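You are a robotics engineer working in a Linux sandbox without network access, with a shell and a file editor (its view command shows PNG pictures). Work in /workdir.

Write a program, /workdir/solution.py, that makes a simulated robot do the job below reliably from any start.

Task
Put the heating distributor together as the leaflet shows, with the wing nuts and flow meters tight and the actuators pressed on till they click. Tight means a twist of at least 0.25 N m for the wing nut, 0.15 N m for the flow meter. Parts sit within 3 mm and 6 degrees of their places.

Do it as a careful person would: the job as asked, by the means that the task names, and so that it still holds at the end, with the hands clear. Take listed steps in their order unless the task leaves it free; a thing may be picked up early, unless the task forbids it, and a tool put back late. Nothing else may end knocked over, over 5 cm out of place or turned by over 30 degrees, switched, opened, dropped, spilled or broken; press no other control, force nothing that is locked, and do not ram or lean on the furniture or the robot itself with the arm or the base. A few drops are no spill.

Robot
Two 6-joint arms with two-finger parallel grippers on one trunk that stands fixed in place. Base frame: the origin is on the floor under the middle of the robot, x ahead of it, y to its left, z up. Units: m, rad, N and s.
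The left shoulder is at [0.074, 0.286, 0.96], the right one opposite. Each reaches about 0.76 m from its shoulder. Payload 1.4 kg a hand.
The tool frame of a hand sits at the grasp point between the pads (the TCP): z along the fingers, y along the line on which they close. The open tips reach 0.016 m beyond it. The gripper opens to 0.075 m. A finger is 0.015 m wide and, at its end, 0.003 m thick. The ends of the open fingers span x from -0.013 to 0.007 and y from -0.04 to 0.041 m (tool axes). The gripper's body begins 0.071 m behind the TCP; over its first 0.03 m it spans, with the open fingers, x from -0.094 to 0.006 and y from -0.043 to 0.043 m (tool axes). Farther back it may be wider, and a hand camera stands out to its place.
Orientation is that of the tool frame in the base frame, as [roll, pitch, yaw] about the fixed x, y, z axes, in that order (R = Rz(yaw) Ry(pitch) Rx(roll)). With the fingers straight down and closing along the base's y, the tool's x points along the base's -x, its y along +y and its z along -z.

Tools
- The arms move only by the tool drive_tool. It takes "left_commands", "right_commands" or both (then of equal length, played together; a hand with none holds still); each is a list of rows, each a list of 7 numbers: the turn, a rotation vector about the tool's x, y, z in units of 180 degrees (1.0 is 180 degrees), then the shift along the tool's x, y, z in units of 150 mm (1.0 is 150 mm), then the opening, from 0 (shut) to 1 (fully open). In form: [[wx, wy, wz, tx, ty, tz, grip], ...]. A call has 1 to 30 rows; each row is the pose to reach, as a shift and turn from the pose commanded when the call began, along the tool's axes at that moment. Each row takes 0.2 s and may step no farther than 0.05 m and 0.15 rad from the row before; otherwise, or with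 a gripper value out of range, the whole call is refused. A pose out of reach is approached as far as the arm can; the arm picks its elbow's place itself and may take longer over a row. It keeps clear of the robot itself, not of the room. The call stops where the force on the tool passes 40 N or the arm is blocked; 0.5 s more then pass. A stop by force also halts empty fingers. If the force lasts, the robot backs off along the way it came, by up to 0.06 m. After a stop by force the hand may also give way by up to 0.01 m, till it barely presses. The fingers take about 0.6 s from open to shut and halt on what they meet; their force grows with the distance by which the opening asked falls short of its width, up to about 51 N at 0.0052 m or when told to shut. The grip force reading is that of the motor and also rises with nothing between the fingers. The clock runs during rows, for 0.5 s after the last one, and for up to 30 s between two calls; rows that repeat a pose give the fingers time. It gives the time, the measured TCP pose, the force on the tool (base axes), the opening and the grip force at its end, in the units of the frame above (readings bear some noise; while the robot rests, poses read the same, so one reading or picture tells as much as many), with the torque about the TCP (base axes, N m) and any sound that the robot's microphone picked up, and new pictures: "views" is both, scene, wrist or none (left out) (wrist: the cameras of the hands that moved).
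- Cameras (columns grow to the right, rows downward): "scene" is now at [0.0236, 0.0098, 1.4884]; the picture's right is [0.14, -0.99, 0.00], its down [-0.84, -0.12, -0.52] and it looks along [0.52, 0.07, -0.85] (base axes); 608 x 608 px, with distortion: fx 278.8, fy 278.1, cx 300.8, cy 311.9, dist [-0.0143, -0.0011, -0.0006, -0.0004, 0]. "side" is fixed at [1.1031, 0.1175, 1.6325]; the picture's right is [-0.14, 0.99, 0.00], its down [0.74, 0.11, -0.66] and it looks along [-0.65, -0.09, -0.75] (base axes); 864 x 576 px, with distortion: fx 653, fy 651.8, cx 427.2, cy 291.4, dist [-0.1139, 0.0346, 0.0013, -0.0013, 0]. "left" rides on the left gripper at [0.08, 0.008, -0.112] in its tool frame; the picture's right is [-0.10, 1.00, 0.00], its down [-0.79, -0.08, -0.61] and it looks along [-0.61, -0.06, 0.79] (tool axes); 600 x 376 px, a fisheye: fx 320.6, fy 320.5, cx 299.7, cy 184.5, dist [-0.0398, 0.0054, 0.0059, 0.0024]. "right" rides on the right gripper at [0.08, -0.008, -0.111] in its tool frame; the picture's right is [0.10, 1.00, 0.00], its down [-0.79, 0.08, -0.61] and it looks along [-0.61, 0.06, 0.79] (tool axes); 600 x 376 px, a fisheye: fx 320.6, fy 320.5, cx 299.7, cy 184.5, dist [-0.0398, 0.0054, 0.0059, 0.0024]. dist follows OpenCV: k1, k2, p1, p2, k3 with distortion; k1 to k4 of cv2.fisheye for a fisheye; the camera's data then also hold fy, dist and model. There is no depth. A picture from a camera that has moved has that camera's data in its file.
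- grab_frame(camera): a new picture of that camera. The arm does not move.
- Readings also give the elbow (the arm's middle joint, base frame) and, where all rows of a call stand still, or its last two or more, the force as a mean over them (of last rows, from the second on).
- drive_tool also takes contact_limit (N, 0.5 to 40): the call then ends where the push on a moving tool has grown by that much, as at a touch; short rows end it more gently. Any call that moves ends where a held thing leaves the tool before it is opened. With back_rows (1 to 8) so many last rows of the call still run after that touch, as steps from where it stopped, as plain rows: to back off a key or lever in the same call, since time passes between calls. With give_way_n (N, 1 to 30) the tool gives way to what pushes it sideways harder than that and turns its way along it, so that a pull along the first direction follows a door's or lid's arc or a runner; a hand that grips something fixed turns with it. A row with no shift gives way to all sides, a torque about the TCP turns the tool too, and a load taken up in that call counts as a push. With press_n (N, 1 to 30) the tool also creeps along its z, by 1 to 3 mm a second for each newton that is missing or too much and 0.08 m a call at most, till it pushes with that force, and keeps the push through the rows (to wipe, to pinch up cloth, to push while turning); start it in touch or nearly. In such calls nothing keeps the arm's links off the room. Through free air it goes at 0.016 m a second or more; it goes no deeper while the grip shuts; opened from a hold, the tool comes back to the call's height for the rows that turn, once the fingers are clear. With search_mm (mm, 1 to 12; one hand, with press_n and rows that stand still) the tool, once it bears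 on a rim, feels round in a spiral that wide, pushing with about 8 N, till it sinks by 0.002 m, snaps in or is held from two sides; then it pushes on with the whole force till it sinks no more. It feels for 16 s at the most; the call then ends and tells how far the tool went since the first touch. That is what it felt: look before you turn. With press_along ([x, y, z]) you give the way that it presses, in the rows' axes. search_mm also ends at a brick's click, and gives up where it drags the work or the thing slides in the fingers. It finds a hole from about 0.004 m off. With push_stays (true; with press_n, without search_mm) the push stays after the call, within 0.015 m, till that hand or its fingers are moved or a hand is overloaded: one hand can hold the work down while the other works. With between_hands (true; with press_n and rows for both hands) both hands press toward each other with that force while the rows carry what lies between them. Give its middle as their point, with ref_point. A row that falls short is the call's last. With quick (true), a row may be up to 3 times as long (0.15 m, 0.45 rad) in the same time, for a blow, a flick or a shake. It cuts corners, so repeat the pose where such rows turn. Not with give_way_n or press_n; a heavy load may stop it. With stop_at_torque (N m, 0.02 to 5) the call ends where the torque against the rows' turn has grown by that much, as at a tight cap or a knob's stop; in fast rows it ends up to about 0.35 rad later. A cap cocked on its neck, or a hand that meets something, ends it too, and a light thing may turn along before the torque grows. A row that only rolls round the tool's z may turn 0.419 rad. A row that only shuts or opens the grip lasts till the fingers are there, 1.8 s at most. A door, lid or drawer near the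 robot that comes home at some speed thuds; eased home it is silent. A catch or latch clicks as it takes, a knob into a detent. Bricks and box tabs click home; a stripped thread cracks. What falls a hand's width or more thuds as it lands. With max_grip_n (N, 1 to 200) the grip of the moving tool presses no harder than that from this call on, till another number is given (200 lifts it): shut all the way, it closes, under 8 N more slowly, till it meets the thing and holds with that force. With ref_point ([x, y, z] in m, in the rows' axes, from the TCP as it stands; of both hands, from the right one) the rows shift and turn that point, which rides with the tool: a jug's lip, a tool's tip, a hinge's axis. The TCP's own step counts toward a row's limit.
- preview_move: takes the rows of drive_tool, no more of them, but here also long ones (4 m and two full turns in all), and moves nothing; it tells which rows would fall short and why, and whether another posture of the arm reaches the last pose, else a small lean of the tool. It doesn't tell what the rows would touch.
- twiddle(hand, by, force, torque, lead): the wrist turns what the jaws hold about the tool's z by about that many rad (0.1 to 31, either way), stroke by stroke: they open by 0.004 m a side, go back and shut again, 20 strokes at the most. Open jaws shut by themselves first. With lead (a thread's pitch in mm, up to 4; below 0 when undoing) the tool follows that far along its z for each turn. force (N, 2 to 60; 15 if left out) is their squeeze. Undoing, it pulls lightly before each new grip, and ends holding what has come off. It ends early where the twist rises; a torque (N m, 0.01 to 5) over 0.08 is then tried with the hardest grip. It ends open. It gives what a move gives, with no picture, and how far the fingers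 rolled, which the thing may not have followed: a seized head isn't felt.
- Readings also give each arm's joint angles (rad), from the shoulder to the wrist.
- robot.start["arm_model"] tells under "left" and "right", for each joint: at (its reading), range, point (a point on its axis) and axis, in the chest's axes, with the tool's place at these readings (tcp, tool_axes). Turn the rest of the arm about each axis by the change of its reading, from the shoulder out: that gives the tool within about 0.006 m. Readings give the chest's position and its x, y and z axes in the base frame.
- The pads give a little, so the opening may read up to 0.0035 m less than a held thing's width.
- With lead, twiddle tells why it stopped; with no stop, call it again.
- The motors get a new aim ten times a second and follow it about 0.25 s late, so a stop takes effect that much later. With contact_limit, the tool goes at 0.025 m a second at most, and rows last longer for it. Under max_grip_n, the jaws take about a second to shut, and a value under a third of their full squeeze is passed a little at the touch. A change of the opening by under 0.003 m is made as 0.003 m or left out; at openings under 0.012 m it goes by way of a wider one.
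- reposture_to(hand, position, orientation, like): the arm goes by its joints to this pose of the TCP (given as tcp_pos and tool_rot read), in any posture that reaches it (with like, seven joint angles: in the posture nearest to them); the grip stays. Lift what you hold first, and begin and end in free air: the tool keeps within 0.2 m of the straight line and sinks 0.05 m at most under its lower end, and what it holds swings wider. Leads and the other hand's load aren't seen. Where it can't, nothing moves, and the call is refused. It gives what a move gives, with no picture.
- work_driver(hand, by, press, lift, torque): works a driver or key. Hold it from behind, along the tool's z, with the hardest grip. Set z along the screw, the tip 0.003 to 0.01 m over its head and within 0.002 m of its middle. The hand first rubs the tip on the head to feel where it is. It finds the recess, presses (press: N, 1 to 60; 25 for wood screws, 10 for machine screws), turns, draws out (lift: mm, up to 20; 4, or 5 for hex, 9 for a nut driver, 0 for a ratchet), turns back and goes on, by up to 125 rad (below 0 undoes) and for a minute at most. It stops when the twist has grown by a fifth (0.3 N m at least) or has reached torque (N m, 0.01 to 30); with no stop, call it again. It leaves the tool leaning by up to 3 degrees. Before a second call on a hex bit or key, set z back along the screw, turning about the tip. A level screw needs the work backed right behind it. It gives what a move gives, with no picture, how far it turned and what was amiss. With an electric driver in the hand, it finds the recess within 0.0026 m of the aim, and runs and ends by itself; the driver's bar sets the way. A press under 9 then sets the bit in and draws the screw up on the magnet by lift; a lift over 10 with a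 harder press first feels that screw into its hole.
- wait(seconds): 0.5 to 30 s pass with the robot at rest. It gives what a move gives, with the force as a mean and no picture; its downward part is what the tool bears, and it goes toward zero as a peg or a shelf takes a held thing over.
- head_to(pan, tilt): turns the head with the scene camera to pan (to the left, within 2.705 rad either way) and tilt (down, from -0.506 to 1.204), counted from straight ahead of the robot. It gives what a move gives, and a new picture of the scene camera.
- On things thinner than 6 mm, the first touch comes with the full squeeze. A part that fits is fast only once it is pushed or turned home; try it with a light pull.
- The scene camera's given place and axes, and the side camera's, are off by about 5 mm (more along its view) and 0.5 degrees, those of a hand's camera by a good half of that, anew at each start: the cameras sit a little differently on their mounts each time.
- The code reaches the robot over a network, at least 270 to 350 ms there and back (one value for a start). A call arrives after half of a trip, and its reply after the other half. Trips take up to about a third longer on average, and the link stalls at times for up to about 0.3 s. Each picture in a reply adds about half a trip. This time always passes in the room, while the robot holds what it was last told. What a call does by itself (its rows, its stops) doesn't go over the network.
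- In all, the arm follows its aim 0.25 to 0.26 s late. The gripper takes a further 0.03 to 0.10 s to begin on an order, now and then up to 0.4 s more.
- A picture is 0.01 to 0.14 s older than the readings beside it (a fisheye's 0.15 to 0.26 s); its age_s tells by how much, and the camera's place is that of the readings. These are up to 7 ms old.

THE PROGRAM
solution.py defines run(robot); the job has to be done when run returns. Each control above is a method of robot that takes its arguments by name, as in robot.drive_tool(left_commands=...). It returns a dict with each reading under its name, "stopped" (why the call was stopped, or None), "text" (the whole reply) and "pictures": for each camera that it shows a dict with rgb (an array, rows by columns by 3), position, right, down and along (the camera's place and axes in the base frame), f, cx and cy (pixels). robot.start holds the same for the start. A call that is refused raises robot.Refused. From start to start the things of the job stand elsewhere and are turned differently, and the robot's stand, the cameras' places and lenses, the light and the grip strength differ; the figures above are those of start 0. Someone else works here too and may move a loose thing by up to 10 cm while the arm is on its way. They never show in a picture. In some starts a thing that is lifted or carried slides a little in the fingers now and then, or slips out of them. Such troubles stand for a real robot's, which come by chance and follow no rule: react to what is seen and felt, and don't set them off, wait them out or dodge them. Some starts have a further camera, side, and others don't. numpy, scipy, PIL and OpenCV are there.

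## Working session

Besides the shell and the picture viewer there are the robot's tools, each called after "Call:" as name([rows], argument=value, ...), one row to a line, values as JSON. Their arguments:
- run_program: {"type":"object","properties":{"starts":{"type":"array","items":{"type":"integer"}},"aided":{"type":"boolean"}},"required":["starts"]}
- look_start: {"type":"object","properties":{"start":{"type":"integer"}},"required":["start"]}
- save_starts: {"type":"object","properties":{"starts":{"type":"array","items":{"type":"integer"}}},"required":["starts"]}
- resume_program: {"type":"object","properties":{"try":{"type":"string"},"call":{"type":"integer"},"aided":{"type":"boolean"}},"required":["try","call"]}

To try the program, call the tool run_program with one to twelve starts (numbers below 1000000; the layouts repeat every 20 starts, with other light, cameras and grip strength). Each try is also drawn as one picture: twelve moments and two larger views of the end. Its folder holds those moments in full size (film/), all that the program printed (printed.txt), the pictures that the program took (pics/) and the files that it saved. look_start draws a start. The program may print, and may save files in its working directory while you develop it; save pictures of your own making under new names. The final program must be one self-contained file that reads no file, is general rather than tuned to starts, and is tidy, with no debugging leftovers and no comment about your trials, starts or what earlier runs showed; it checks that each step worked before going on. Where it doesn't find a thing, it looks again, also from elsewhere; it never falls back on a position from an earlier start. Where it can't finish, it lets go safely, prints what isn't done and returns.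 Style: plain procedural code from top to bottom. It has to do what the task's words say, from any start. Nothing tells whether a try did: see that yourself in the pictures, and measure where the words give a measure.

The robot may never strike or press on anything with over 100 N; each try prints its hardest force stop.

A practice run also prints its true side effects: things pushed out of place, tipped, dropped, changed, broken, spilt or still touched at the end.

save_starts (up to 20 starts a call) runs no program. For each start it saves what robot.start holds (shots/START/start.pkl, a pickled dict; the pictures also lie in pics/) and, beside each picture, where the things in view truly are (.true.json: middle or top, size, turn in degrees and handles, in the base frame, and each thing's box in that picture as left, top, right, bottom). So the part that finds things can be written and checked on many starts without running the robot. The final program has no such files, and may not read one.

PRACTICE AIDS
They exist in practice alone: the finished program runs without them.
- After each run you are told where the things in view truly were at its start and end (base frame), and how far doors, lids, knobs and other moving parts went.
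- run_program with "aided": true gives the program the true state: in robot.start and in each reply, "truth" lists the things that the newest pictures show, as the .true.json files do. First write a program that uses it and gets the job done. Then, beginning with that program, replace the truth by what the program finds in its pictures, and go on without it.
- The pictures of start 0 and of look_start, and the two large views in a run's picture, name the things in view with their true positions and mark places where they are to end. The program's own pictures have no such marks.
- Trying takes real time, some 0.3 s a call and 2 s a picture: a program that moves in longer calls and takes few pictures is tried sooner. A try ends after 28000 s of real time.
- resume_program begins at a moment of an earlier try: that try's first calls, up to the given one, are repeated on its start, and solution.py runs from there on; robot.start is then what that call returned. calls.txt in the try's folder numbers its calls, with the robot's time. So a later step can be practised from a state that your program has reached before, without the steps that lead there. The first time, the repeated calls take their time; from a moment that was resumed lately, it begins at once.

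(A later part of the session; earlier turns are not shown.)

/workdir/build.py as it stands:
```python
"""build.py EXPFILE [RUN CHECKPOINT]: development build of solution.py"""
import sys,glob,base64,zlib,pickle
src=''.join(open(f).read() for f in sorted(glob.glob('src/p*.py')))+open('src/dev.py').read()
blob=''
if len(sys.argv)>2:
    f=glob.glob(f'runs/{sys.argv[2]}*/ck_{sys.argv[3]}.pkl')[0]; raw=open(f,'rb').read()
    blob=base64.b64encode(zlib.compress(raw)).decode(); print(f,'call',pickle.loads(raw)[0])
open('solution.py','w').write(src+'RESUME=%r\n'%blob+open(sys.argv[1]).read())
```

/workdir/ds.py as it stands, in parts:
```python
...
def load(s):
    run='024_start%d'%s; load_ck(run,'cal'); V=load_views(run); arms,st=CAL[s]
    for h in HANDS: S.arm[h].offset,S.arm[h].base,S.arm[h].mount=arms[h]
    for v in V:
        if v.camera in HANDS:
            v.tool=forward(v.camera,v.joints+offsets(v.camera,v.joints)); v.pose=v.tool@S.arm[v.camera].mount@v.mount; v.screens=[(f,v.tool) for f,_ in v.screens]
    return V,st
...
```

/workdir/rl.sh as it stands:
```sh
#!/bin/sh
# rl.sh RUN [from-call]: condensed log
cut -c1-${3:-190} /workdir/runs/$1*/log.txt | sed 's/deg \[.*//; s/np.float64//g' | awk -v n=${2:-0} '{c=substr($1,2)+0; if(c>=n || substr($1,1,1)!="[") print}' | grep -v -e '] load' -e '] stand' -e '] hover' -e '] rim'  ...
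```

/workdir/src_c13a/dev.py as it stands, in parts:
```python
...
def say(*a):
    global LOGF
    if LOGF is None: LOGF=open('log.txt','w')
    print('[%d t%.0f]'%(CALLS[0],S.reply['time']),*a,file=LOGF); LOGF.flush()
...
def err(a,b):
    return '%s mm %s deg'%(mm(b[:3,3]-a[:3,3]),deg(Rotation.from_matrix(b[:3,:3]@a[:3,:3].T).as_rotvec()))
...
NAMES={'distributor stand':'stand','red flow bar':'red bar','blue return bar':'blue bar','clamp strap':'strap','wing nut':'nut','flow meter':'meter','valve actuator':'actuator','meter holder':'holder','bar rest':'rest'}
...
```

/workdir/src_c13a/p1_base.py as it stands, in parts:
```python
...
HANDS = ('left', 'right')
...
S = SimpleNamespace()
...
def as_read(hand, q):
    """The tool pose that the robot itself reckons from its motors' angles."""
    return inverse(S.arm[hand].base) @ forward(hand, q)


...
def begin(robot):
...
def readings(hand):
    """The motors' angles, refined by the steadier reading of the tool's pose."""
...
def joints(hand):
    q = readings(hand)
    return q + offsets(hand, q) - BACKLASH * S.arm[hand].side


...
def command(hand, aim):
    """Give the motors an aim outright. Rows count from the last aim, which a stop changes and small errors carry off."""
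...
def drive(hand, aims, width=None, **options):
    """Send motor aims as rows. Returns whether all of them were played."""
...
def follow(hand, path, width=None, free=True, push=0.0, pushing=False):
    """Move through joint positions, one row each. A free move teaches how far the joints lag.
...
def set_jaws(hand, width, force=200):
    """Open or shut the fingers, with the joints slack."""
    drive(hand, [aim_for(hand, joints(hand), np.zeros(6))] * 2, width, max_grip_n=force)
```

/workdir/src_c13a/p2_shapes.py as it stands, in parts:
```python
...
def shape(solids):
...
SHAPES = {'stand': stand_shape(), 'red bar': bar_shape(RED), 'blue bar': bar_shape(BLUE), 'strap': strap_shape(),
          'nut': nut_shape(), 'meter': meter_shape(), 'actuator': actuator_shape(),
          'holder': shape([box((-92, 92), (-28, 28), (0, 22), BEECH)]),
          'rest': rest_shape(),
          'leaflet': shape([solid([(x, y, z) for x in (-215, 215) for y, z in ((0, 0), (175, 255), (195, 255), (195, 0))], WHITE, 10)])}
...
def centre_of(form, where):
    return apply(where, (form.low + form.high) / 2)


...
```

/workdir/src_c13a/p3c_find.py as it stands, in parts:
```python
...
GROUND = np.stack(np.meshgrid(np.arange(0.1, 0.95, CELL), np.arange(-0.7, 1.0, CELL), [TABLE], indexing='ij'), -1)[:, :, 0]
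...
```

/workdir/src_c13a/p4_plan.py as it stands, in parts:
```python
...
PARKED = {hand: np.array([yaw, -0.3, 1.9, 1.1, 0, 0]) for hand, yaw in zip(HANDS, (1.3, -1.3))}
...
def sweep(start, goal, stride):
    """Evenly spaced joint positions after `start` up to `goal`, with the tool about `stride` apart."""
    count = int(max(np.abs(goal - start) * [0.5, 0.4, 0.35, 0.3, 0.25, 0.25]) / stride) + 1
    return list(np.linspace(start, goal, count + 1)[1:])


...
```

```bash
cd /workdir && cat > exp_drift.py <<'EOF'
def probe(h,tag):
    q0=np.array([0.5*(1 if h=='left' else -1),.7,1.0,.6,0,0]); R=[]
    drive(h,[q0+[0,-.3,0,0,0,0]])
    for s in(1,-1):
        drive(h,[q0+s*.12,q0+s*.08,q0+s*.04,q0,q0,q0]); R.append(readings(h))
    m=np.mean(R,0); say('PROBE',tag,h,(1000*(m-q0)).round(),err(as_read(h,q0),as_read(h,m)))
    drive(h,[q0+[0,-.3,0,0,0,0]]); follow(h,sweep(joints(h),PARKED[h],.035)); command(h,S.arm[h].aim)
def main(robot):
    begin(robot); S.clutter=np.ones(GROUND.shape[:2]); S.things=[]
    for h in HANDS: follow(h,sweep(joints(h),PARKED[h],.035))
    h='right'; o='left'; probe(h,'start')
    for k in range(3): follow(o,sweep(joints(o),PARKED[o]+[-.2*(k%2+1),0,0,0,0,0],.035))
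    probe(h,'other moved')
    for k in range(3): command(o,readings(o))
    probe(h,'other reposture')
    for k in range(3): set_jaws(o,.03*(k%2),25)
    probe(h,'other jaws')
    for k in range(3): drive(o,[S.arm[o].aim+np.array([0,.1,-.1,0,0,0])*(-1)**k],contact_limit=.5)
    probe(h,'other stopped')
    for k in range(3): drive(o,[S.arm[o].aim+np.array([0,.1,-.1,0,0,0])*(-1)**k],quick=True)
    probe(h,'other quick')
    for k in range(4): drive(h,[S.arm[h].aim+np.array([0,.1,-.1,.3,0,0])*(-1)**k]*2,quick=True)
    probe(h,'own quick')
    for k in range(3): drive(h,[S.arm[h].aim+np.array([0,.1,-.1,0,0,0])*(-1)**k],contact_limit=.5)
    probe(h,'own stopped')
EOF
python3 build.py exp_drift.py
```

```text
(no output)
```

Call:
run_program(starts=[512], aided=true)

```text
start 512: the program ran to its end; ended at 204 s after 80 calls; force stops 0; side effects: none; picture: runs/054_start512/film.png
truly, at the start (base frame, m): distributor stand middle [0.494, 0.139, 0.793], turned 1.0 degrees; red flow bar middle [0.466, 0.466, 0.788], turned 0.0 degrees; blue return bar middle [0.528, 0.618, 0.76], turned -130.0 degrees; clamp strap middle [0.505, 0.273, 0.747], turned -95.0 degrees; clamp strap middle [0.504, 0.387, 0.747], turned -103.0 degrees; wing nut middle [0.308, 0.261, 0.748], turned -114.0 degrees; wing nut middle [0.326, -0.094, 0.748], turned 8.0 degrees; flow meter middle [0.342, -0.187, 0.753], turned 140.0 degrees; valve actuator middle [0.547, -0.066, 0.76], turned -106.0 degrees; flow meter middle [0.529, -0.236, 0.753], turned -13.0 degrees; valve actuator middle [0.302, 0.147, 0.76], turned -28.0 degrees; flow meter middle [0.515, -0.133, 0.753], turned 105.0 degrees; valve actuator middle [0.634, -0.1, 0.76], turned -75.0 degrees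; meter holder middle [0.445, -0.08, 0.751], turned -90.0 degrees; thumb screw middle [0.35, -0.345, 0.762], turned -90.0 degrees; bar rest middle [0.483, 0.51, 0.76], turned 0.0 degrees
truly, at the end (base frame, m): distributor stand middle [0.494, 0.139, 0.793], turned 1.0 degrees; red flow bar middle [0.466, 0.466, 0.788], turned 0.0 degrees; blue return bar middle [0.528, 0.618, 0.76], turned -130.0 degrees; clamp strap middle [0.505, 0.273, 0.747], turned -95.0 degrees; clamp strap middle [0.504, 0.387, 0.747], turned -103.0 degrees; wing nut middle [0.308, 0.261, 0.748], turned -114.0 degrees; wing nut middle [0.326, -0.094, 0.748], turned 8.0 degrees; flow meter middle [0.342, -0.187, 0.753], turned 140.0 degrees; valve actuator middle [0.547, -0.066, 0.76], turned -106.0 degrees; flow meter middle [0.529, -0.236, 0.753], turned -13.0 degrees; valve actuator middle [0.302, 0.147, 0.76], turned -28.0 degrees; flow meter middle [0.515, -0.133, 0.753], turned 105.0 degrees; valve actuator middle [0.634, -0.1, 0.76], turned -75.0 degrees; thumb screw middle [0.35, -0.471, 0.762], turned -90.0 degrees; cable entry plate middle [0.325, -0.655, 0.753], turned -90.0 degrees; blanking plug middle [0.35, -0.527, 0.748], turned -90.0 degrees
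```

```bash
cd /workdir && cut -c1-200 runs/054*/log.txt | head -30
```

```text
[7 t25] PROBE start right [1. 2. 2. 1. 0. 1.] [-0.1  0.7 -2. ] mm [ 0.2  0.2 -0. ] deg
[16 t49] PROBE other moved right [2. 8. 2. 0. 3. 1.] [ 0.2  0.7 -5.3] mm [ 0.2  0.5 -0.1] deg
[25 t71] PROBE other reposture right [-3.  2.  0.  0. -2. -3.] [-0.7 -1.3 -1.5] mm [0.  0.2 0.1] deg
[34 t99] PROBE other jaws right [ 0.  6.  3. -1.  1.  3.] [ 0.1  0.2 -4.5] mm [ 0.3  0.4 -0.1] deg
[38 t107]    >> drive_tool {'contact_limit': 0.5} stopped in row 1 (left hand): the force on the tool changed by as much as was asked; the commanded pose now lies on the row's line, as far along as th
[40 t109]    >> drive_tool {'contact_limit': 0.5} stopped in row 1 (left hand): the force on the tool changed by as much as was asked; the commanded pose now lies on the row's line, as far along as th
[42 t112]    >> drive_tool {'contact_limit': 0.5} stopped in row 1 (left hand): the force on the tool changed by as much as was asked; the commanded pose now lies on the row's line, as far along as th
[46 t125] PROBE other stopped right [-12.  28. -50.  17.   4. -18.] [  0.9 -10.2   1.3] mm [-0.9  0.2 -0.2] deg
[55 t147] PROBE other quick right [ 2.  8. -3. -1.  1. -0.] [ 1.1  0.3 -3.2] mm [0.1 0.2 0.1] deg
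[65 t171] PROBE own quick right [-1.  3.  1.  3. -2.  2.] [-0.6  0.1 -2.3] mm [ 0.3  0.2 -0. ] deg
[69 t178]    >> drive_tool {'contact_limit': 0.5} stopped in row 1 (right hand): the force on the tool changed by as much as was asked; the commanded pose now lies on the row's line, as far along as t
[71 t181]    >> drive_tool {'contact_limit': 0.5} stopped in row 1 (right hand): the force on the tool changed by as much as was asked; the commanded pose now lies on the row's line, as far along as t
[73 t183]    >> drive_tool {'contact_limit': 0.5} stopped in row 1 (right hand): the force on the tool changed by as much as was asked; the commanded pose now lies on the row's line, as far along as t
[77 t196] PROBE own stopped right [-2.  3.  1.  3.  1.  1.] [-1.1 -0.7 -2.7] mm [ 0.2  0.4 -0.2] deg
```

```bash
cd /workdir && cat > t_mv.py <<'EOF'
import pickle,sys,numpy as np
V=pickle.load(open(f'runs/{sys.argv[1]}/views.pkl','rb')); name=sys.argv[2]; last=None
for v in V:
    T=[(t['centre'],t['yaw'],t['tilt']) for t in v['truth'] or [] if t['name']==name]
    for t in T:
        key=(tuple(np.round(t[0],2)),round(t[1]/4),round(t[2]/10))
        if last is None: last=set()
        if key not in last: last.add(key); print(v['call'],v['tag'],t)
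EOF
python3 t_mv.py 053_start507 'thumb screw' | head -20; ./rl.sh 053_start507 360 200 | head -40; cat sv.py | head -30
```

```text
6 head ([0.45, -0.529, 0.762], -90.0, 0)
6 head ([0.45, -0.571, 0.762], -90.0, 0)
6 head ([0.45, -0.487, 0.762], -90.0, 0)
28 cal ([0.45, -0.445, 0.762], -90.0, 0)
418 locate ([0.455, -0.444, 0.762], -92.0, 0)
418 locate ([0.453, -0.486, 0.762], -92.0, 0)
431 inspect ([0.456, -0.485, 0.762], -93.0, 0)
464 locate ([0.45, -0.569, 0.762], -94.0, 0)
643 inspect ([0.468, -0.442, 0.762], -94.0, 0)
643 inspect ([0.462, -0.484, 0.762], -96.0, 0)
665 inspect ([0.471, -0.441, 0.762], -90.0, 0)
690 locate ([0.471, -0.441, 0.762], -91.0, 0)
698 locate ([0.472, -0.442, 0.762], -99.0, 0)
717 inspect ([0.476, -0.441, 0.762], -95.0, 0)
717 inspect ([0.468, -0.483, 0.762], -99.0, 0)
769 inspect ([0.483, -0.44, 0.762], -89.0, 0)
769 inspect ([0.473, -0.482, 0.762], -102.0, 0)
817 inspect ([0.496, -0.439, 0.762], -90.0, 0)
817 inspect ([0.483, -0.48, 0.762], -106.0, 0)
862 inspect ([0.499, -0.438, 0.762], -91.0, 0)
[365 t909] likeness 0
[366 t912]   lower 0.5 1.0 [-2.5, -2.0, 0.3]
[367 t912] PECK strap 0 [-0. -0.] [-0.5 -0.2] True -7.0 ('true', array([-0.5, -2. , 22.5]), (-79.0, 1))
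[369 t916]   lower 0.5 1.9 [0.0, 0.4, 1.9]
[373 t922] PLACED strap 0.66 -0.11 29 [-0.5  0.5  0.6] [ 0.2  0.  -0.2] ([0.636, 0.004, 0.822], -79.0, 0)
[373 t922] DONE strap ([0.636, 0.004, 0.822], -79.0, 0)
[373 t922] checkpoint strap2
[373 t922] plan nut right 2  0.041 [-0. 10. 18.]  25/63 -> 36/4 [ 0.3956 -0.0575  0.744 ] 12.7
[375 t930] track nut 0.78 0.70 87 shown 1.00 0 [ 2.2 -0.2  0.8] mm [-0.1 -0.  -0.8] deg
[378 t938] SETBACK the right arm does not get to its goal 
[378 t938] plan nut right 2  0.041 [-0. 10. 18.]  25/63 -> 36/4 [ 0.3956 -0.0575  0.744 ] 15.7
[380 t940] track nut 0.73 0.72 83 shown 1.00 0 [-0.1 -0.7  0.2] mm [-0.  -0.   0.1] deg
[383 t945] track nut 0.68 0.71 76 shown 1.00 0 [-0.3 -0.4  0.1] mm [-0.1 -0.1  0. ] deg
[386 t951] SETBACK the right arm does not get to its goal 
[387 t953] plan nut right 3  0.041 [ 0.  8. 14.]  5/33 -> 5/33 [ 0.4353 -0.3308  0.7483] 15.9
[389 t956] track nut 0.72 0.83 82 shown 1.00 0 [-2.5 -0.8  0.7] mm [-0.  -0.1 -2.3] deg
[392 t960] track nut 0.64 0.73 73 shown 1.00 0 [-1.  -1.4  0.1] mm [0.1 0.1 0.5] deg
[394 t963] track nut 0.70 0.70 80 shown 1.00 0 [-0.2 -1.9 -0.2] mm [0.2 0.1 0.2] deg
[395 t966]   lower 1 3.9 [-1.6, -0.9, 5.7]
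[395 t966] at grasp [ 0.2 -0.7 -0.2] mm [-0.2 -0.2 -0.3] deg
[396 t969] closed 0.0413 6.1 ([0.5, 0.4, 0.3], [-0.03, -0.05, -0.01])
[400 t982]   lower 1 4.3 [-3.9, 0.2, 7.5]
[403 t987] laid ([0.427, -0.34, 0.748], -31.0, 90)
[405 t992] locate nut 0.83 0.69 91 3 [-3.2 -1.   0.8] mm [ -9.  -14.6  -0.5] deg
[405 t992] plan nut right 2  0.041 [ 3.  8. 17.]  35/5 -> 42/79 [0.4287 0.1777 0.742 ] 10.2
[407 t1000] track nut 0.80 0.66 95 shown 1.00 3 [ 1.7 -2.5  0.9] mm [-0.3  0.3 -0.3] deg
[410 t1005] track nut 0.77 0.68 89 shown 1.00 3 [ 1.7 -2.7  2.1] mm [ 1.6 -0.8 -1.8] deg
[418 t1017] track nut 0.80 0.75 92 shown 1.00 3 [ 0.3 -2.5  1.9] mm [ 1.  -0.3 -1.8] deg
[426 t1030]   lower 1 4.0 [-4.3, 0.9, 8.8]
[426 t1030] at grasp [ 3.7  4.9 -3.8] mm [-0.3 -1.1 -1.1] deg
[427 t1034] closed 0.026 6.3 ([1.4, -1.2, -1.0], [0.03, -0.04, 0.0])
[428 t1036] SETBACK the fingers missed the nut 
[431 t1045] locate nut 0.80 0.81 94 2 [ 1.8 -6.2  2.1] mm [30.3 -0.7  4.2] deg
[431 t1045] plan nut right 2  0.041 [-0. 13. 16.]  50/88 -> 39/4 [ 0.3956 -0.0575  0.744 ] 12.7
[433 t1054] track nut 0.62 0.59 69 shown 1.00 2 [2.5 0.3 2.5] mm [-0.1  0.1  0.5] deg
[436 t1058] track nut 0.50 0.49 57 shown 1.00 2 [1.8 1.2 1.1] mm [-0.5 -0.5  1.1] deg
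[442 t1068] track nut 0.41 0.38 46 shown 1.00 2 [ 0.8 -1.5  4. ] mm [-0.1 -0.1  0.7] deg
[447 t1076]   lower 1 0.1 [-1.0, -1.0, 5.5]
[447 t1076] at grasp [3.1 0.7 1. ] mm [-0.1  0.2  0.4] deg
[448 t1079] closed 0.0413 5.7 ([0.1, -1.4, 0.8], [-0.04, -0.08, 0.04])
"""sv.py RUN cols scale [tags/indices]: stored views with the models drawn in"""
from off import *
V=load_views(sys.argv[1]); cols=int(sys.argv[2]); sc=float(sys.argv[3]); sel=sys.argv[4:]
crop=None
if sel and sel[0].startswith('crop='): crop=[int(int(a)*sc) for a in sel[0][5:].split(',')]; sel=sel[1:]
plain='plain' in sel; sel=[a for a in sel if a!='plain']
ims=[]
for i,v in enumerate(V):
    if sel and v.tag not in sel and 'c%d'%v.call not in sel and str(i) not in sel: continue
    im=draw(v,[] if plain else [(SHAPES[k],P) for k,P in v.things],sc)
    if crop: im=im[crop[1]:crop[3],crop[0]:crop[2]]
    ims.append(label(im,'%d c%d %s'%(i,v.call,v.tag)))
grid(ims,cols); print(len(V),len(ims))
```

```bash
cd /workdir && python3 sv.py 053_start507 3 0.8 c6 c375 c380 c383 c407 c418 c431 c442 c643 && cat src/p3c_find.py
```

```text
258 9
# ---------------------------------------------------------------- finding things

ON_SIDE = np.array([[0, 0, 1], [1, 0, 0], [0, 1, 0.0]])
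BARS, SMALL, FIXTURES = ('red bar', 'blue bar'), ('nut', 'meter', 'actuator'), ('stand', 'leaflet', 'rest', 'holder')
# For each kind: how many there are, the stuff and size of the patch that marks one, and how far off its middle may be.
KINDS = {'stand': (1, BLUE, 0.03, 0.07), 'leaflet': (1, WHITE, 0.09, 0.12), 'red bar': (1, BRASS, 0.05, 0.12),
         'blue bar': (1, BRASS, 0.05, 0.12), 'rest': (1, BEECH, 0.05, 0.06), 'holder': (1, BEECH, 0.03, 0.035),
         'strap': (2, STEEL, 0.015, 0.05), 'actuator': (3, WHITE, 0.013, 0.015), 'meter': (3, RED, 0.008, 0.014),
         'nut': (2, STEEL, 0.008, 0.012)}
CELL = 0.003
GROUND = np.stack(np.meshgrid(np.arange(0.1, 0.95, CELL), np.arange(-0.7, 1.0, CELL), [TABLE], indexing='ij'), -1)[:, :, 0]


@functools.lru_cache(None)
def postures(kind):
    """The rotations in which a thing comes to rest, the usual one first."""
    if kind in BARS:
        return [np.eye(3), spin(0, np.pi / 2), spin(0, -np.pi / 2)]
    if kind == 'nut':
        return [ON_SIDE, np.eye(3), spin(1, 0.48) @ ON_SIDE, ON_SIDE @ spin(2, 0.3), ON_SIDE @ spin(2, -0.3)]
    if kind in SMALL:
        return [ON_SIDE, np.eye(3)] + [spin(0, np.pi)] * (kind == 'actuator')
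    return [np.eye(3)] + [spin(1, np.pi), spin(1, np.pi / 2)] * (kind == 'strap')


def posture_of(kind, where):
    return int(np.argmax([rotation[2] @ where[2, :3] for rotation in postures(kind)]))


def ground_level(kind, point):
    """Height of what carries a thing at a point."""
    for base, height in [('rest', 0.01)] if kind in BARS else [('stand', 0.018), ('rest', 0.004), ('holder', 0.022)]:
        for thing in things_of(base) if kind not in FIXTURES else []:
            if (np.abs(apply(inverse(thing.pose), point)) < thing.shape.high)[:2].all():
                return TABLE + height
    return TABLE


def set_on(form, rotation, centre, level):
    """Pose of a turned shape that stands on a level with its middle over a point."""
    return pose(np.r_[(centre - rotation @ (form.low + form.high) / 2)[:2], level - (form.triangles @ rotation[2]).min()], rotation)


def laid(kind, centre, azimuth, posture=0):
    return set_on(SHAPES[kind], spin(2, azimuth) @ postures(kind)[posture], centre, ground_level(kind, centre))


def settled(kind, where):
    """The pose of rest nearest to a pose, if there is one close by."""
    posture = posture_of(kind, where)
    rest = laid(kind, centre_of(SHAPES[kind], where), heading(where[:3, :3] @ postures(kind)[posture][0]), posture)
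    return rest if np.all(apart(rest, where) < np.array([0.008, 0.2])) else where


def lose(thing, where):
    """Note that a thing fell from a pose, and guess where it lies."""
    thing.pose = laid(thing.kind, centre_of(thing.shape, where), heading(where[:3, 2 if thing.kind in SMALL else 0]))
    thing.place, thing.seen, thing.tumbled, thing.turned = None, 1.0, True, 0.0


def from_above(view, picture, height=0.0):
    """A picture laid out over the cells of the ground."""
    points = GROUND + Z * height
    return cv2.remap(picture, pixels(view, points).astype(np.float32), None, cv2.INTER_LINEAR) * in_frame(view, points, 1)


def on_map(cells, points):
    index = np.rint((points[..., :2] - GROUND[0, 0, :2]) / CELL).astype(int).clip(0, np.array(cells.shape) - 1)
    return cells[index[..., 0], index[..., 1]]


def opened(cells, size):
    return ndimage.maximum_filter(ndimage.minimum_filter(cells, round(size / CELL)), round(size / CELL))


def map_table(view):
    """Note for each cell of the ground how far inside the table's front and left edges it lies."""
    wood = from_above(view, matches(view)[WOOD] ** 3)

    def profile(direction, cells):
        depth = GROUND @ direction - (GROUND[cells] @ direction).min()
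        return depth, np.bincount((depth[cells] / CELL).astype(int), wood[cells] - 0.12)

    def rise(turn):
        return ndimage.gaussian_filter1d(profile(spin(2, turn)[:, 0], near)[1], 2, order=1, mode='nearest')

    near = (np.linalg.norm(GROUND[..., :2] - [0.3, 0], axis=-1) < 0.6) & (GROUND[..., 0] < 0.6)
    turn = max(np.arange(-0.3, 0.31, 0.01), key=lambda angle: rise(angle).max())
    behind = profile(spin(2, turn)[:, 0], near)[0] - CELL * rise(turn).argmax() - 0.011
    along, amount = profile(spin(2, turn)[:, 1], (behind > 0) & (behind < 0.55))
    fall = ndimage.gaussian_filter1d(amount, 2, order=1) + 1e3 * (np.abs(np.arange(len(amount)) - np.cumsum(amount).argmax()) > 17)
    S.table = np.minimum(behind, CELL * fall.argmin() - along)


def patches(view, gain, kind, count):
    """Where patches of a kind's stuff and size lie on the table within the arms' work, the clearest first."""
    _, stuff, size, _ = KINDS[kind]
    above = from_above(view, gain[stuff].clip(0, 1) ** 3, min(0.1, SHAPES[kind].high[2]) / 2)
    clear = ndimage.gaussian_filter(above, size / CELL) - ndimage.gaussian_filter(above, 2.5 * size / CELL)
    peaks = (clear == ndimage.maximum_filter(clear, int(3 * size / CELL))) & (clear > 0.003) & (S.table > (-0.05 if kind in BARS else 0.003))
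    spots = GROUND[peaks][np.argsort(-clear[peaks])]
    spots = spots[spots[:, 0] < (0.95 if kind == 'leaflet' else 0.88)]
    for stand in things_of('stand'):
        spots = spots[np.abs(spots[:, 1] - stand.pose[1, 3]) < {'leaflet': 0.3, 'holder': 0.45}.get(kind, 0.62)]
    for leaflet in things_of('leaflet'):
        inside = apply(inverse(leaflet.pose), spots)
        spots = spots[(np.abs(inside[:, 0]) > 0.22) | (inside[:, 1] < 0.005)]
    return list(spots[:count]) + [middle(bar) for bar in things_of(*BARS) if kind in BARS and bar.place is None]


def match_at(view, gain, kind, centre, reach, ways=(0,)):
    """The best (score, pose) of a kind near a point, in any heading."""
    count = 64 if kind in BARS else 18 if kind in SMALL else 32
    guesses = [laid(kind, centre, 2 * np.pi * k / count, posture) for k in range(count) for posture in ways]
    guesses = [guess for guess in guesses if kind != 'leaflet' or guess[0, 1] > 0.85]
    return search(view, gain, SHAPES[kind], guesses, reach, 2 * np.pi / count)


def candidates(view, kind, count, ways=(0,), left_out=()):
    """Distinct (score, pose) pairs of a kind in a picture, the best first."""
    gain, kept = gains(view, *left_out), []
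    found = [match_at(view, gain, kind, spot, KINDS[kind][3], ways) for spot in patches(view, gain, kind, count)]
    for score, where in sorted(found, key=lambda pair: -pair[0]):
        if all(np.linalg.norm(centre_of(SHAPES[kind], where) - centre_of(SHAPES[kind], other)) > 0.02 for _, other in kept):
            kept.append((score, where))
    return kept


def likeliest(view, thing, count, ways=(0,)):
    """Poses in which a part may lie in a picture, ranked by how well both its colours and its outline fit."""
    gain = gains(view, thing)
    fits = [(confirm(view, gain, thing, where), where) for _, where in candidates(view, thing.kind, count, ways, [thing])]
    return [where for _, where in sorted(fits, key=lambda pair: -pair[0].share - pair[0].score)]


def add_best(view, kinds, count, ways=(0,)):
    """Add the one of some kinds, not yet known, that a picture shows most clearly."""
    found = [(*pair, kind) for kind in kinds if not things_of(kind) for pair in candidates(view, kind, count, ways)]
    if not found:
        raise Setback('the head does not see the ' + ' or the '.join(kinds))
    _, where, kind = max(found, key=lambda entry: entry[0])
    return add_thing(kind, where)


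def survey(view):
    """Take stock of the table from the head's picture."""
    map_table(view)
    for kind in ('stand', 'leaflet'):
        thing = add_best(view, [kind], 3)
        thing.pose = fit_thing(view, thing, (0.01, 0.01, 1e-4, 1e-4, 1e-4, 0.06), (6, 4, 3, 2, 2)).pose
    for _ in BARS:
        add_best(view, BARS, 3, range(3))
    beneath = [levelled(bar.pose) @ pose((0, y, 0)) for bar in things_of(*BARS) for y in (-0.044, 0.044)]
    add_thing('rest', search(view, gains(view), SHAPES['rest'], beneath, 0.01, 0.1)[1])
    add_best(view, ['holder'], 6)
    for kind in ('strap', 'actuator', 'meter', 'nut'):
        parts = [add_thing(kind, pose()) for _ in range(KINDS[kind][0])]
        for thing, where in zip(parts, itertools.cycle(likeliest(view, parts[0], len(parts) + 7))):
            thing.pose = where


def map_clutter(view):
    """Note for each cell of the ground how far it is from anything, and anything big, that is no part of this job."""
    foreign = from_above(view, np.float32((gains(view)[:HAND].max(0) > 0.5) & (matches(view)[WOOD] < 0.25))) > 0.5
    S.bare = CELL * ndimage.distance_transform_edt(~opened(foreign & (S.table > 0.01), 0.012))
    pieces = ndimage.label(opened(~opened(~foreign, 0.015) & (S.table > 0), 0.033))[0]
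    S.clutter = CELL * ndimage.distance_transform_edt((pieces == 0) | (np.bincount(pieces.ravel())[pieces] * CELL ** 2 < 0.003))


def in_sight(view, thing, where):
    """The share of a thing at a pose that a picture would show."""
    points = apply(where, load_points(thing.kind))[::3]
    sight = points - view.pose[:3, 3]
    hidden = cast(scene_around(view, thing), view.pose[:3, 3], unit(sight))[0] < np.linalg.norm(sight, axis=1) - 0.008
    return np.mean(in_frame(view, points) & ~hidden)


def best_score(view, thing, where):
    """The score that a thing at a pose can get at most, with other things before and behind it."""
    points, stuff, weight = template(view, thing.shape, where)
    sight = points - view.pose[:3, 3]
    depth, other = cast(scene_around(view, thing)[len(view.screens):], view.pose[:3, 3], unit(sight))
    lost = (depth < np.linalg.norm(sight, axis=1) - 0.008) | (other == stuff)
    return np.where(weight > 0, np.where(lost, -0.4, 1), np.where(other == WOOD, -1, -0.4)) @ weight


def confirm(view, gain, thing, guess):
    """Fit a thing that rests at about a guessed pose, and rate the fit; 1 or more is convincing."""
    up = np.abs(guess[2, :3])
    doubt = np.r_[0.004 - 0.002 * up, (0.045 if thing.kind in BARS else 0.015) + 0.08 * up]
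    found = fit_thing(view, thing, doubt, (8, 5, 3, 2, 2), guess)
    found.pose = centred(view, thing.kind, found.pose)
    possible = max(0.45, best_score(view, thing, found.pose)) ** 0.7 if thing.kind == 'actuator' else 1
    found.score = slide(view, gain, thing.shape, found.pose, 0, 1)[0] / min(possible, max(0.45, in_sight(view, thing, found.pose)) ** 0.3)
    found.rating = min(found.share / 0.4, found.hits / 22, found.score / (0.1 if thing.kind in BARS else 0.3),
                       (found.share + found.score) / (0.8 if thing.kind in BARS else 1.2 if thing.kind == 'actuator' else 1))
    return found


def track(view, thing):
    """Refit a thing in a close picture, as far as it shows. Returns whether it may still lie about where it was."""
    gain, shown = gains(view, thing), in_sight(view, thing, thing.pose)
    found = confirm(view, gain, thing, thing.pose)
    if found.rating < 1.2 and shown > 0.4:
        guesses = [turned_about(thing.pose, middle(thing), turn) for turn in (-0.15, 0, 0.15)]
        starts = [search(view, gain, thing.shape, guesses, 0.01, 0.15)[1]]
        starts += [match_at(view, gain, 'nut', middle(thing), 0.02, [way])[1] for way in range(5) if thing.kind == 'nut']
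        other = max((confirm(view, gain, thing, start) for start in starts), key=lambda other: other.share + other.score)
        found = other if other.rating > 0.7 and other.share + other.score > found.share + found.score + 0.2 else found
    say('track', thing.kind, '%.2f %.2f %d' % (found.share, found.score, found.hits), 'shown %.2f' % shown, posture_of(thing.kind, found.pose), err(thing.pose, found.pose))
    close = apart(found.pose, thing.pose)[0] < 0.004 and found.hits > 25
    clear = found.rating >= 0.7 or found.share > (0.3 if close else 0.4) and found.hits > 22 and found.score > 0.08
    if clear:
        thing.pose = found.pose
    return clear or shown < 0.35 or found.rating > 0.55


def among_others(point):
    """Whether a point lies to the far right, among things that are no part of this job."""
    return point[1] < things_of('stand')[0].pose[1, 3] - 0.52


def locate(view, thing):
    """Find a loose thing in a hand's picture, in any posture. Returns whether it lies there, or close by."""
    gain, centre, reach = gains(view, thing), middle(thing), max(0.025, KINDS[thing.kind][3])
    found = confirm(view, gain, thing, settled(thing.kind, thing.pose))
    spots = [centre] + [spot for spot in patches(view, gain, thing.kind, 4) if 0.02 < np.linalg.norm((spot - centre)[:2]) < 0.15]
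    for spot, way in itertools.product(spots, range(len(postures(thing.kind)))):
        if found.rating < 1.3 or spot is centre and (thing.kind == 'nut' or thing.seen == 1 and way == 0):
            other = confirm(view, gain, thing, match_at(view, gain, thing.kind, spot, reach, [way])[1])
            if other.rating >= 1 and (found.rating < 1 or other.share + other.score > found.share + found.score + 0.03):
                found = other
    centre = centre_of(thing.shape, found.pose)
    found.rating -= 0.1 * sum(np.linalg.norm(centre - blank) < 0.015 for blank in S.blanks) + 0.15 * among_others(centre)
    say('locate', thing.kind, '%.2f %.2f %d' % (found.share, found.score, found.hits), posture_of(thing.kind, found.pose), err(thing.pose, found.pose))
    if found.rating >= 1:
        thing.pose, thing.seen = found.pose, np.linalg.norm(found.pose[:3, 3] - view.pose[:3, 3])
    return found.rating >= 1


def observe(view, *left_out):
    """Refit the loose things that a hand's picture shows better than earlier ones did."""
    for rest in things_of('rest'):
        if np.linalg.norm(middle(rest) - view.pose[:3, 3]) < 0.36 and in_frame(view, apply(rest.pose, rest.shape.corners)).mean() > 0.7:
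            found = fit_thing(view, rest, (0.006, 0.006, 0.001, 0.004, 0.004, 0.03), (14, 10, 8, 5, 3, 2, 2))
            say('rest', round(found.share, 2), found.hits, err(rest.pose, found.pose))
            rest.pose = levelled(found.pose) if found.share > 0.45 and found.hits > 35 else rest.pose
    for thing in things_of('holder', 'strap', *BARS, *SMALL):
        distance = np.linalg.norm(middle(thing) - view.pose[:3, 3])
        if thing.place is None and thing not in left_out + (S.arm[view.camera].load,):
            if distance < min(0.4, thing.seen - 0.03) and in_sight(view, thing, thing.pose) > 0.8:
                locate(view, thing)
```

View /workdir/v/a.png

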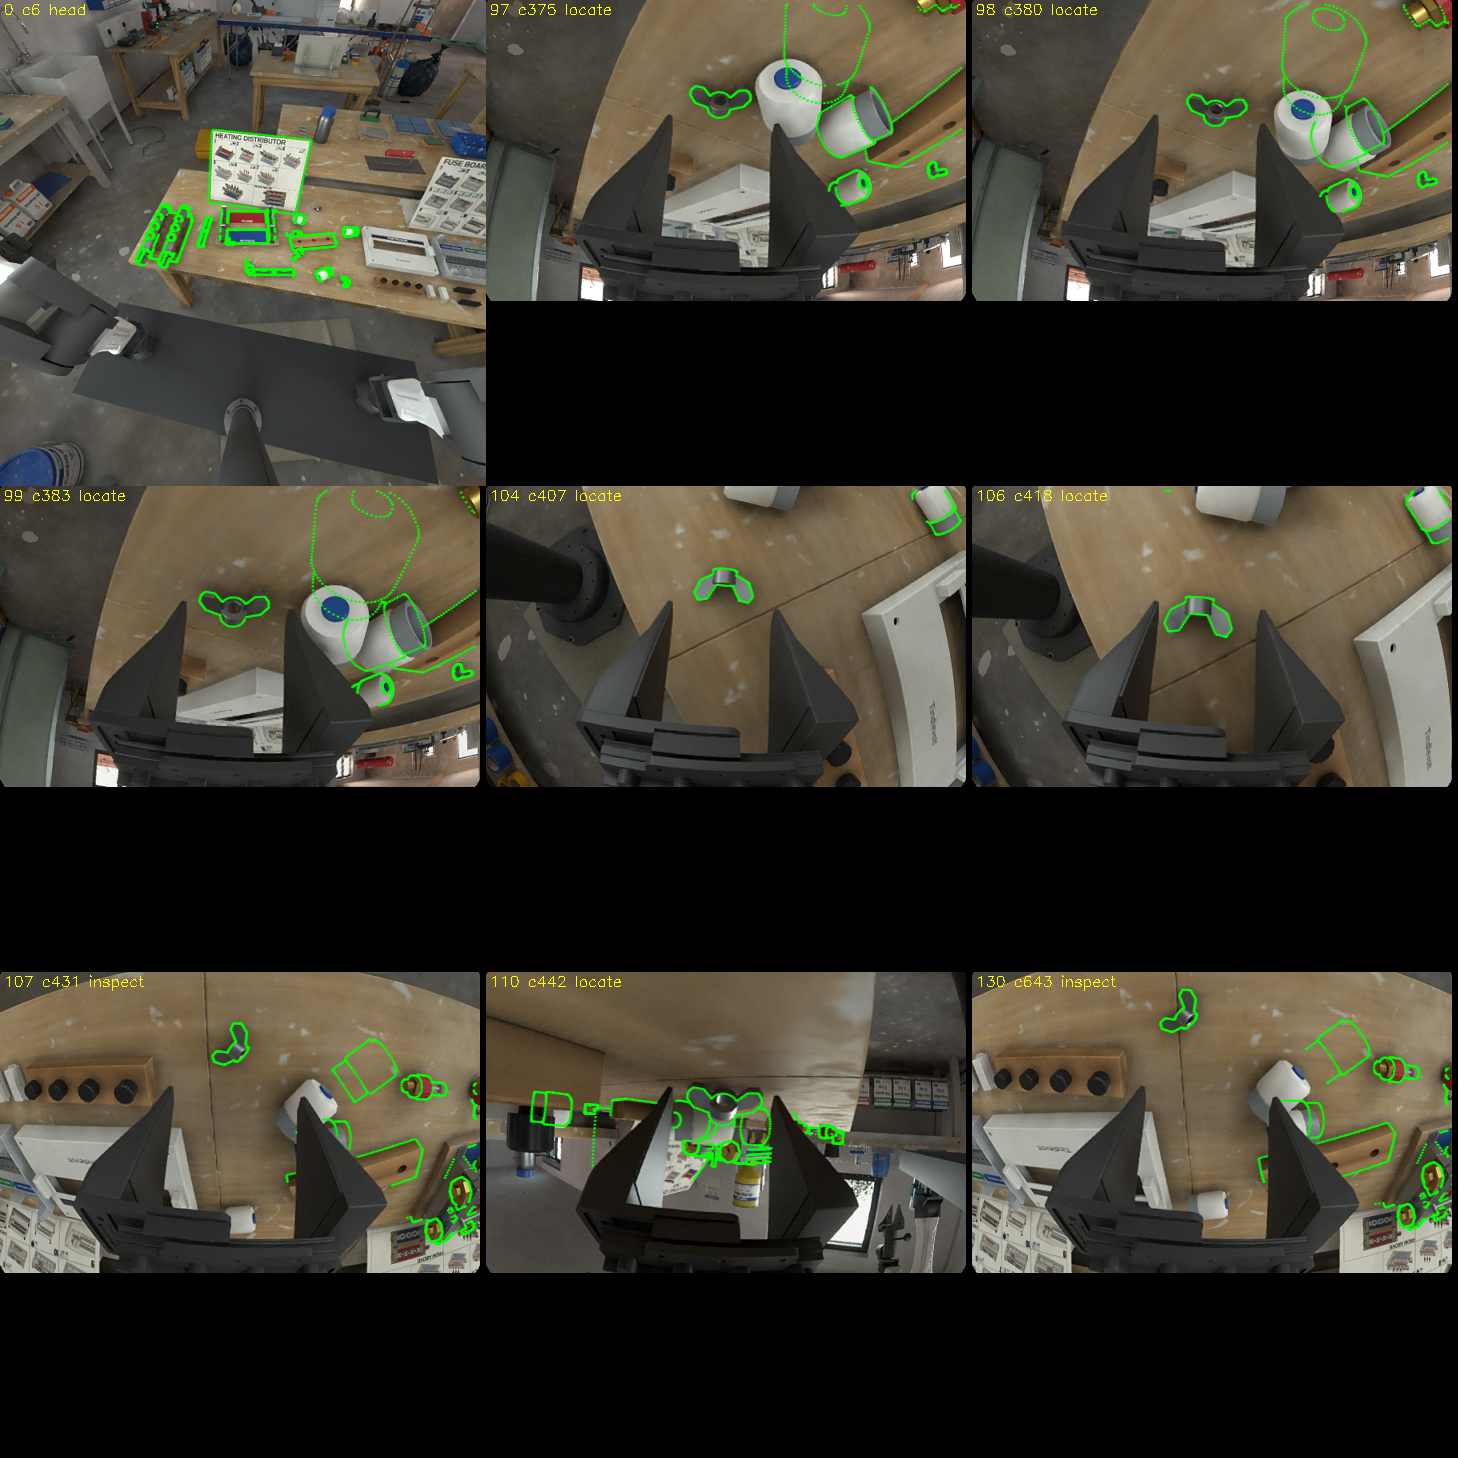

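```bash
cd /workdir && cat > t_stale.py <<'EOF'
import pickle,sys,numpy as np,glob
exec(open("off.py").read())
for run_ in sys.argv[1:]:
    V=pickle.load(open(glob.glob(f'runs/*{run_}/views.pkl')[0],'rb')); seen=[]; print('==',run_); other={}
    for v in V:
        if v['call']<75: continue
        for t in v['truth'] or []:
            k=NAMES.get(t['name']); c=np.array(t['centre'])
            if k in('nut','meter','actuator','strap','holder','rest') and c[2]<.78:
                M=[centre_of(SHAPES[k],P) for kk,P in v['things'] if kk==k]
                d=min(np.linalg.norm((m-c)[:2]) for m in M)
                if d>.015:
                    s=[s for s in seen if s[0]==k and np.linalg.norm(s[1]-c)<.006]
                    if s: s[0][4]=v['call']
                    else: seen.append([k,c,d,v['call'],v['call'],v['tag']])
    print('  '+'; '.join('%s %s d%.0f c%d-%d'%(s[0],s[1][:2].round(2),1000*s[2],s[3],s[4]) for s in seen)[:900])
EOF
OMP_NUM_THREADS=1 python3 t_stale.py 053_start5{01,02,04,07,08,10,11,12,14,15,16,19}
```

```text
== 053_start501
  
== 053_start502
  actuator [ 0.96 -0.18] d279 c1162-2237
== 053_start504
  actuator [ 0.72 -0.16] d87 c76-76
== 053_start507
  nut [ 0.8  -0.21] d380 c76-87; actuator [ 0.49 -0.26] d64 c76-223; strap [ 0.7  -0.26] d52 c137-137; nut [ 0.78 -0.23] d29 c137-137; actuator [ 0.46 -0.27] d49 c235-375; actuator [ 0.48 -0.28] d40 c380-1430; actuator [ 0.54 -0.26] d16 c1457-1490
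== 053_start508
  strap [ 0.67 -0.34] d84 c100-100; actuator [ 0.73 -0.35] d71 c100-100
== 053_start510
  
== 053_start511
  meter [0.38 0.25] d104 c593-593
== 053_start512
  
== 053_start514
  actuator [ 0.62 -0.15] d85 c77-98; actuator [ 0.6 -0.2] d57 c111-780; actuator [ 0.61 -0.2 ] d53 c785-785
== 053_start515
  nut [0.38 0.05] d31 c77-300
== 053_start516
  nut [ 0.43 -0.19] d470 c76-509; nut [ 0.76 -0.22] d375 c76-84; strap [0.44 0.25] d78 c154-156; strap [ 0.64 -0.27] d74 c200-200; nut [ 0.7  -0.24] d70 c200-200; actuator [ 0.46 -0.04] d83 c485-534; nut [0.46 0.03] d56 c543-548; actuator [ 0.47 -0.06] d69 c543-1040; actuator [ 0.5 -0.1] d68 c1049-1495
== 053_start519
  strap [ 0.63 -0.27] d87 c123-123; actuator [ 0.69 -0.27] d72 c123-123; meter [0.74 0.05] d37 c258-258
```

```bash
cd /workdir && ./rl.sh 053_start502 1145 190 | head -48; echo; ./rl.sh 053_start516 322 200 | head -24
```

```text
[1146 t2811] track actuator 0.82 0.70 114 shown 1.00 0 [ 0.6  1.3 -2.1] mm [-0.   0.1 -0.2] deg
[1151 t2818] track actuator 0.77 0.66 95 shown 1.00 0 [-0.9  0.3 -1.8] mm [ 0.1 -0.5 -0.8] deg
[1154 t2824] at grasp [-0.1 -0.2  1. ] mm [-0.1 -0.3 -0.3] deg
[1155 t2826] closed 0.0391 40.3 ([-1.2, -0.9, 0.0], [0.02, -0.06, 0.04])
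[1158 t2828]    >> drive_tool {} stopped in row 7 (right hand): the held thing left the tool; the commanded pose is now the measured one | heard: thud, thud
[1159 t2833] SETBACK the actuator slipped from the fingers 
[1162 t2839] locate actuator 0.03 -0.15 4 0 [-0.4 -0.4 -0.1] mm [ 0.  -0.   0.7] deg
[1164 t2846] locate actuator 0.00 -0.23 0 0 [0. 0. 0.] mm [-0.  0. -0.] deg
[1168 t2862] locate actuator 0.73 0.21 24 0 [ 0.7 -0.8  0.6] mm [ 0.  -0.1  2.7] deg
[1170 t2868] locate actuator 0.98 0.41 65 0 [49.7 21.3 -0.1] mm [  -0.1   -0.  -173.9] deg
[1173 t2880] locate actuator 0.98 0.38 62 0 [-3.3  2.7 -0.5] mm [-0.   0.  -0.3] deg
[1173 t2880] plan actuator right 2  0.04 [-0.  6. 38.]  45/83 -> 45/8 [0.4  0.02 0.74] 10.8
[1175 t2888] track actuator 0.82 0.12 31 shown 0.33 0 [-1.1 -1.8 -1.6] mm [ 0.1 -0.2  1.8] deg
[1177 t2890] track actuator 0.55 0.10 12 shown 0.28 0 [-0.1 -0.6 -0.2] mm [ 0. -0.  3.] deg
[1179 t2895] at grasp [-0.6  0.1 -0.5] mm [ 0.1 -0.2 -0. ] deg
[1180 t2896] closed 0.0388 40.0 ([-2.1, -2.7, -0.2], [0.04, -0.08, 0.01])
[1186 t2914]   lower 1 6.1 [-1.6, -3.9, 4.2]
[1189 t2919] laid ([0.4, 0.018, 0.766], 156.0, 0)
[1194 t2938] locate actuator 0.95 0.83 139 1 [-0.5 -3.8 -0.3] mm [-0.1 -0.2 -1.1] deg
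[1194 t2938] plan actuator left 1  0.04 [ 0.  5. 39.]  40/78 -> 40/78 [0.6113 0.1605 0.8263] 6.2
[1196 t2942] track actuator 0.88 0.75 129 shown 1.00 1 [-2.7  0.3 -1.1] mm [-0.2 -0.2 -2.8] deg
[1204 t2954] track actuator 0.87 0.76 126 shown 1.00 1 [-2.   0.8 -1.2] mm [ 0.  -0.1  2.1] deg
[1209 t2963] SETBACK the left arm does not get to its goal 
[1210 t2965] plan actuator left 1  0.04 [ 0.  5. 39.]  40/78 -> 40/78 [0.6113 0.1605 0.8263] 6.2
[1212 t2968] track actuator 0.87 0.69 130 shown 1.00 1 [-1.4 -2.2 -0. ] mm [ 0.  -0.3 -4.1] deg
[1220 t2979] track actuator 0.82 0.63 120 shown 1.00 1 [-1.3 -1.2 -0.5] mm [ 0.1 -0.3  0.6] deg
[1227 t2990] at grasp [-2.5  2.7  4.5] mm [ 1.3  1.5 -1.9] deg
[1228 t2992] closed 0.0394 39.2 ([-0.2, -0.9, 0.3], [-0.02, -0.03, 0.02])
[1232 t3002] bar [-0.  0.  0.] mm [ 0. -0. -0.] deg
[1240 t3014] bar [-0. -0.  0.] mm [ 0. -0. -0.] deg
[1247 t3025] likeness 0
[1248 t3027]   lower 1.5 -1.7 [-1.8, -0.3, 1.4]
[1249 t3027] PECK actuator 0 [-0. -0.] [-0.6 -0.5] True -9.6 ('true', array([ 0.5, -1.5, 28. ]), (146.0, 2))
[1253 t3032] bar [-0. -0. -0.] mm [0. 0. 0.] deg
[1253 t3032] PLACED actuator 0.79 0.37 67 [0.2 0.6 0.5] [-0.2 -0.  -0. ] ([0.612, 0.163, 0.852], 147.0, 0)
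[1255 t3038] bar [ 0. -0. -0.] mm [0. 0. 0.] deg
[1262 t3050] PRESS 12 57/80 -0.1 [-0.    0.08  0.05  0.1   0.13 -0.04] [ 0.2  3.  -0.7] [-5.38, 3.27, 9.54] False
[1264 t3052]    >> drive_tool {'quick': True} stopped in row 4 (left hand): the arm was blocked; the commanded pose is now the measured one | heard: snap / stops so far: 1
[1265 t3055] PRESS 18 57/80 -0.1 [-0.    0.12  0.07  0.15  0.19 -0.06] [ 0.3  4.2 -2.6] [0.0, 0.0, 0.9] True
[1267 t3059] DONE actuator ([0.612, 0.163, 0.85], 146.0, 0)
[1267 t3059] checkpoint actuator1
[1267 t3059] plan actuator right 2  0.04 [-0.  6. 38.]  45/82 -> 45/8 [0.4  0.02 0.74] 11.0
[1271 t3074] track actuator 0.00 -0.30 0 shown 0.98 0 [ 0.2 -0.4 -0. ] mm [ 0.  -0.   0.6] deg
[1271 t3074] SETBACK the actuator is not where it was 
[1275 t3083] locate actuator 0.01 -0.21 2 0 [ 0.7 -1.4 -0. ] mm [-0. -0.  1.] deg
[1277 t3089] locate actuator 0.00 -0.21 0 0 [0. 0. 0.] mm [ 0. -0.  0.] deg
[1277 t3089] locate holder 0.72 0.60 90 0 [ 5.8 -0.9 -0.3] mm [ 0.3  0.2 -0.2] deg
[1282 t3106] locate actuator 0.12 0.47 15 0 [-2.4  2.2 -0.7] mm [0.1 0.  1.7] deg

[323 t1045] PLACED red bar 0.79 0.45 371 [ 0.4 -0.3  0. ] [-0.2 -0.2  0.2] ([0.584, 0.119, 0.804], 84.0, 0)
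[323 t1045] DONE red bar ([0.584, 0.119, 0.804], 84.0, 0)
[323 t1045] checkpoint red1
[323 t1045] plan blue bar left 2  0.034 [-13.   0.   7.]  25/63 -> 25/63 [0.4747 0.3085 0.781 ] 18.2
[325 t1051] track blue bar 0.66 0.37 156 shown 0.77 0 [ 0.  -1.3  0.5] mm [ 0.4 -0.3 -0.4] deg
[328 t1055] track blue bar 0.71 0.22 146 shown 0.75 0 [-1.5  1.4  2.1] mm [ 0.6 -0.  -0.1] deg
[331 t1061] at grasp [ 0.2 -0.5  1.1] mm [ 0.3 -0.2  0. ] deg
[332 t1063] closed 0.0338 56.3 ([-0.3, 0.1, -0.8], [0.02, -0.11, 0.05])
[333 t1063]    >> drive_tool {} stopped in row 9 (left hand): the held thing left the tool; the commanded pose is now the measured one | 
[334 t1066] SETBACK the blue bar slipped from the fingers 
[337 t1072] locate blue bar 0.63 0.58 194 0 [-19.9  -9.6   1.8] mm [  0.1  -0.2 179.3] deg
[337 t1072] plan blue bar left 1  0.027 [ 0.  4. 34.]  45/83 -> 45/83 [0.6941 0.1245 0.8082] 13.2
[339 t1078] track blue bar 0.59 0.32 295 shown 1.00 0 [ 0.4 -1.   0.3] mm [ 0.7 -0.1  0.1] deg
[342 t1083] track blue bar 0.57 0.33 288 shown 1.00 0 [-0.  -1.9 -0. ] mm [ 0.8 -0.1  0.2] deg
[345 t1088] at grasp [ 0.1  0.9 -0.8] mm [-0.5 -0.2  0.6] deg
[346 t1090] closed 0.0274 56.8 ([-1.1, 0.7, 0.7], [0.03, -0.09, -0.01])
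[359 t1113] likeness 0
[360 t1116]   lower 2 3.0 [-14.7, 4.8, -4.1]
[361 t1118]   lower 5 -11.3 [-0.1, -0.2, -3.9]
[362 t1118] PECK blue bar 0 [-0. -0.] [-0.4 -0.7] True -19.5 ('true', array([16.8,  0.5, -0. ]), (-96.0, 2))
[364 t1122]   lower 2 1.8 [-10.6, 2.7, -5.9]
[368 t1128] PLACED blue bar 0.63 0.40 289 [-0.6  0.7  0.5] [-1.1 -0.1  0. ] ([0.695, 0.141, 0.804], -96.0, 0)
[368 t1128] DONE blue bar ([0.695, 0.141, 0.804], -96.0, 0)
[368 t1128] checkpoint blue1
```

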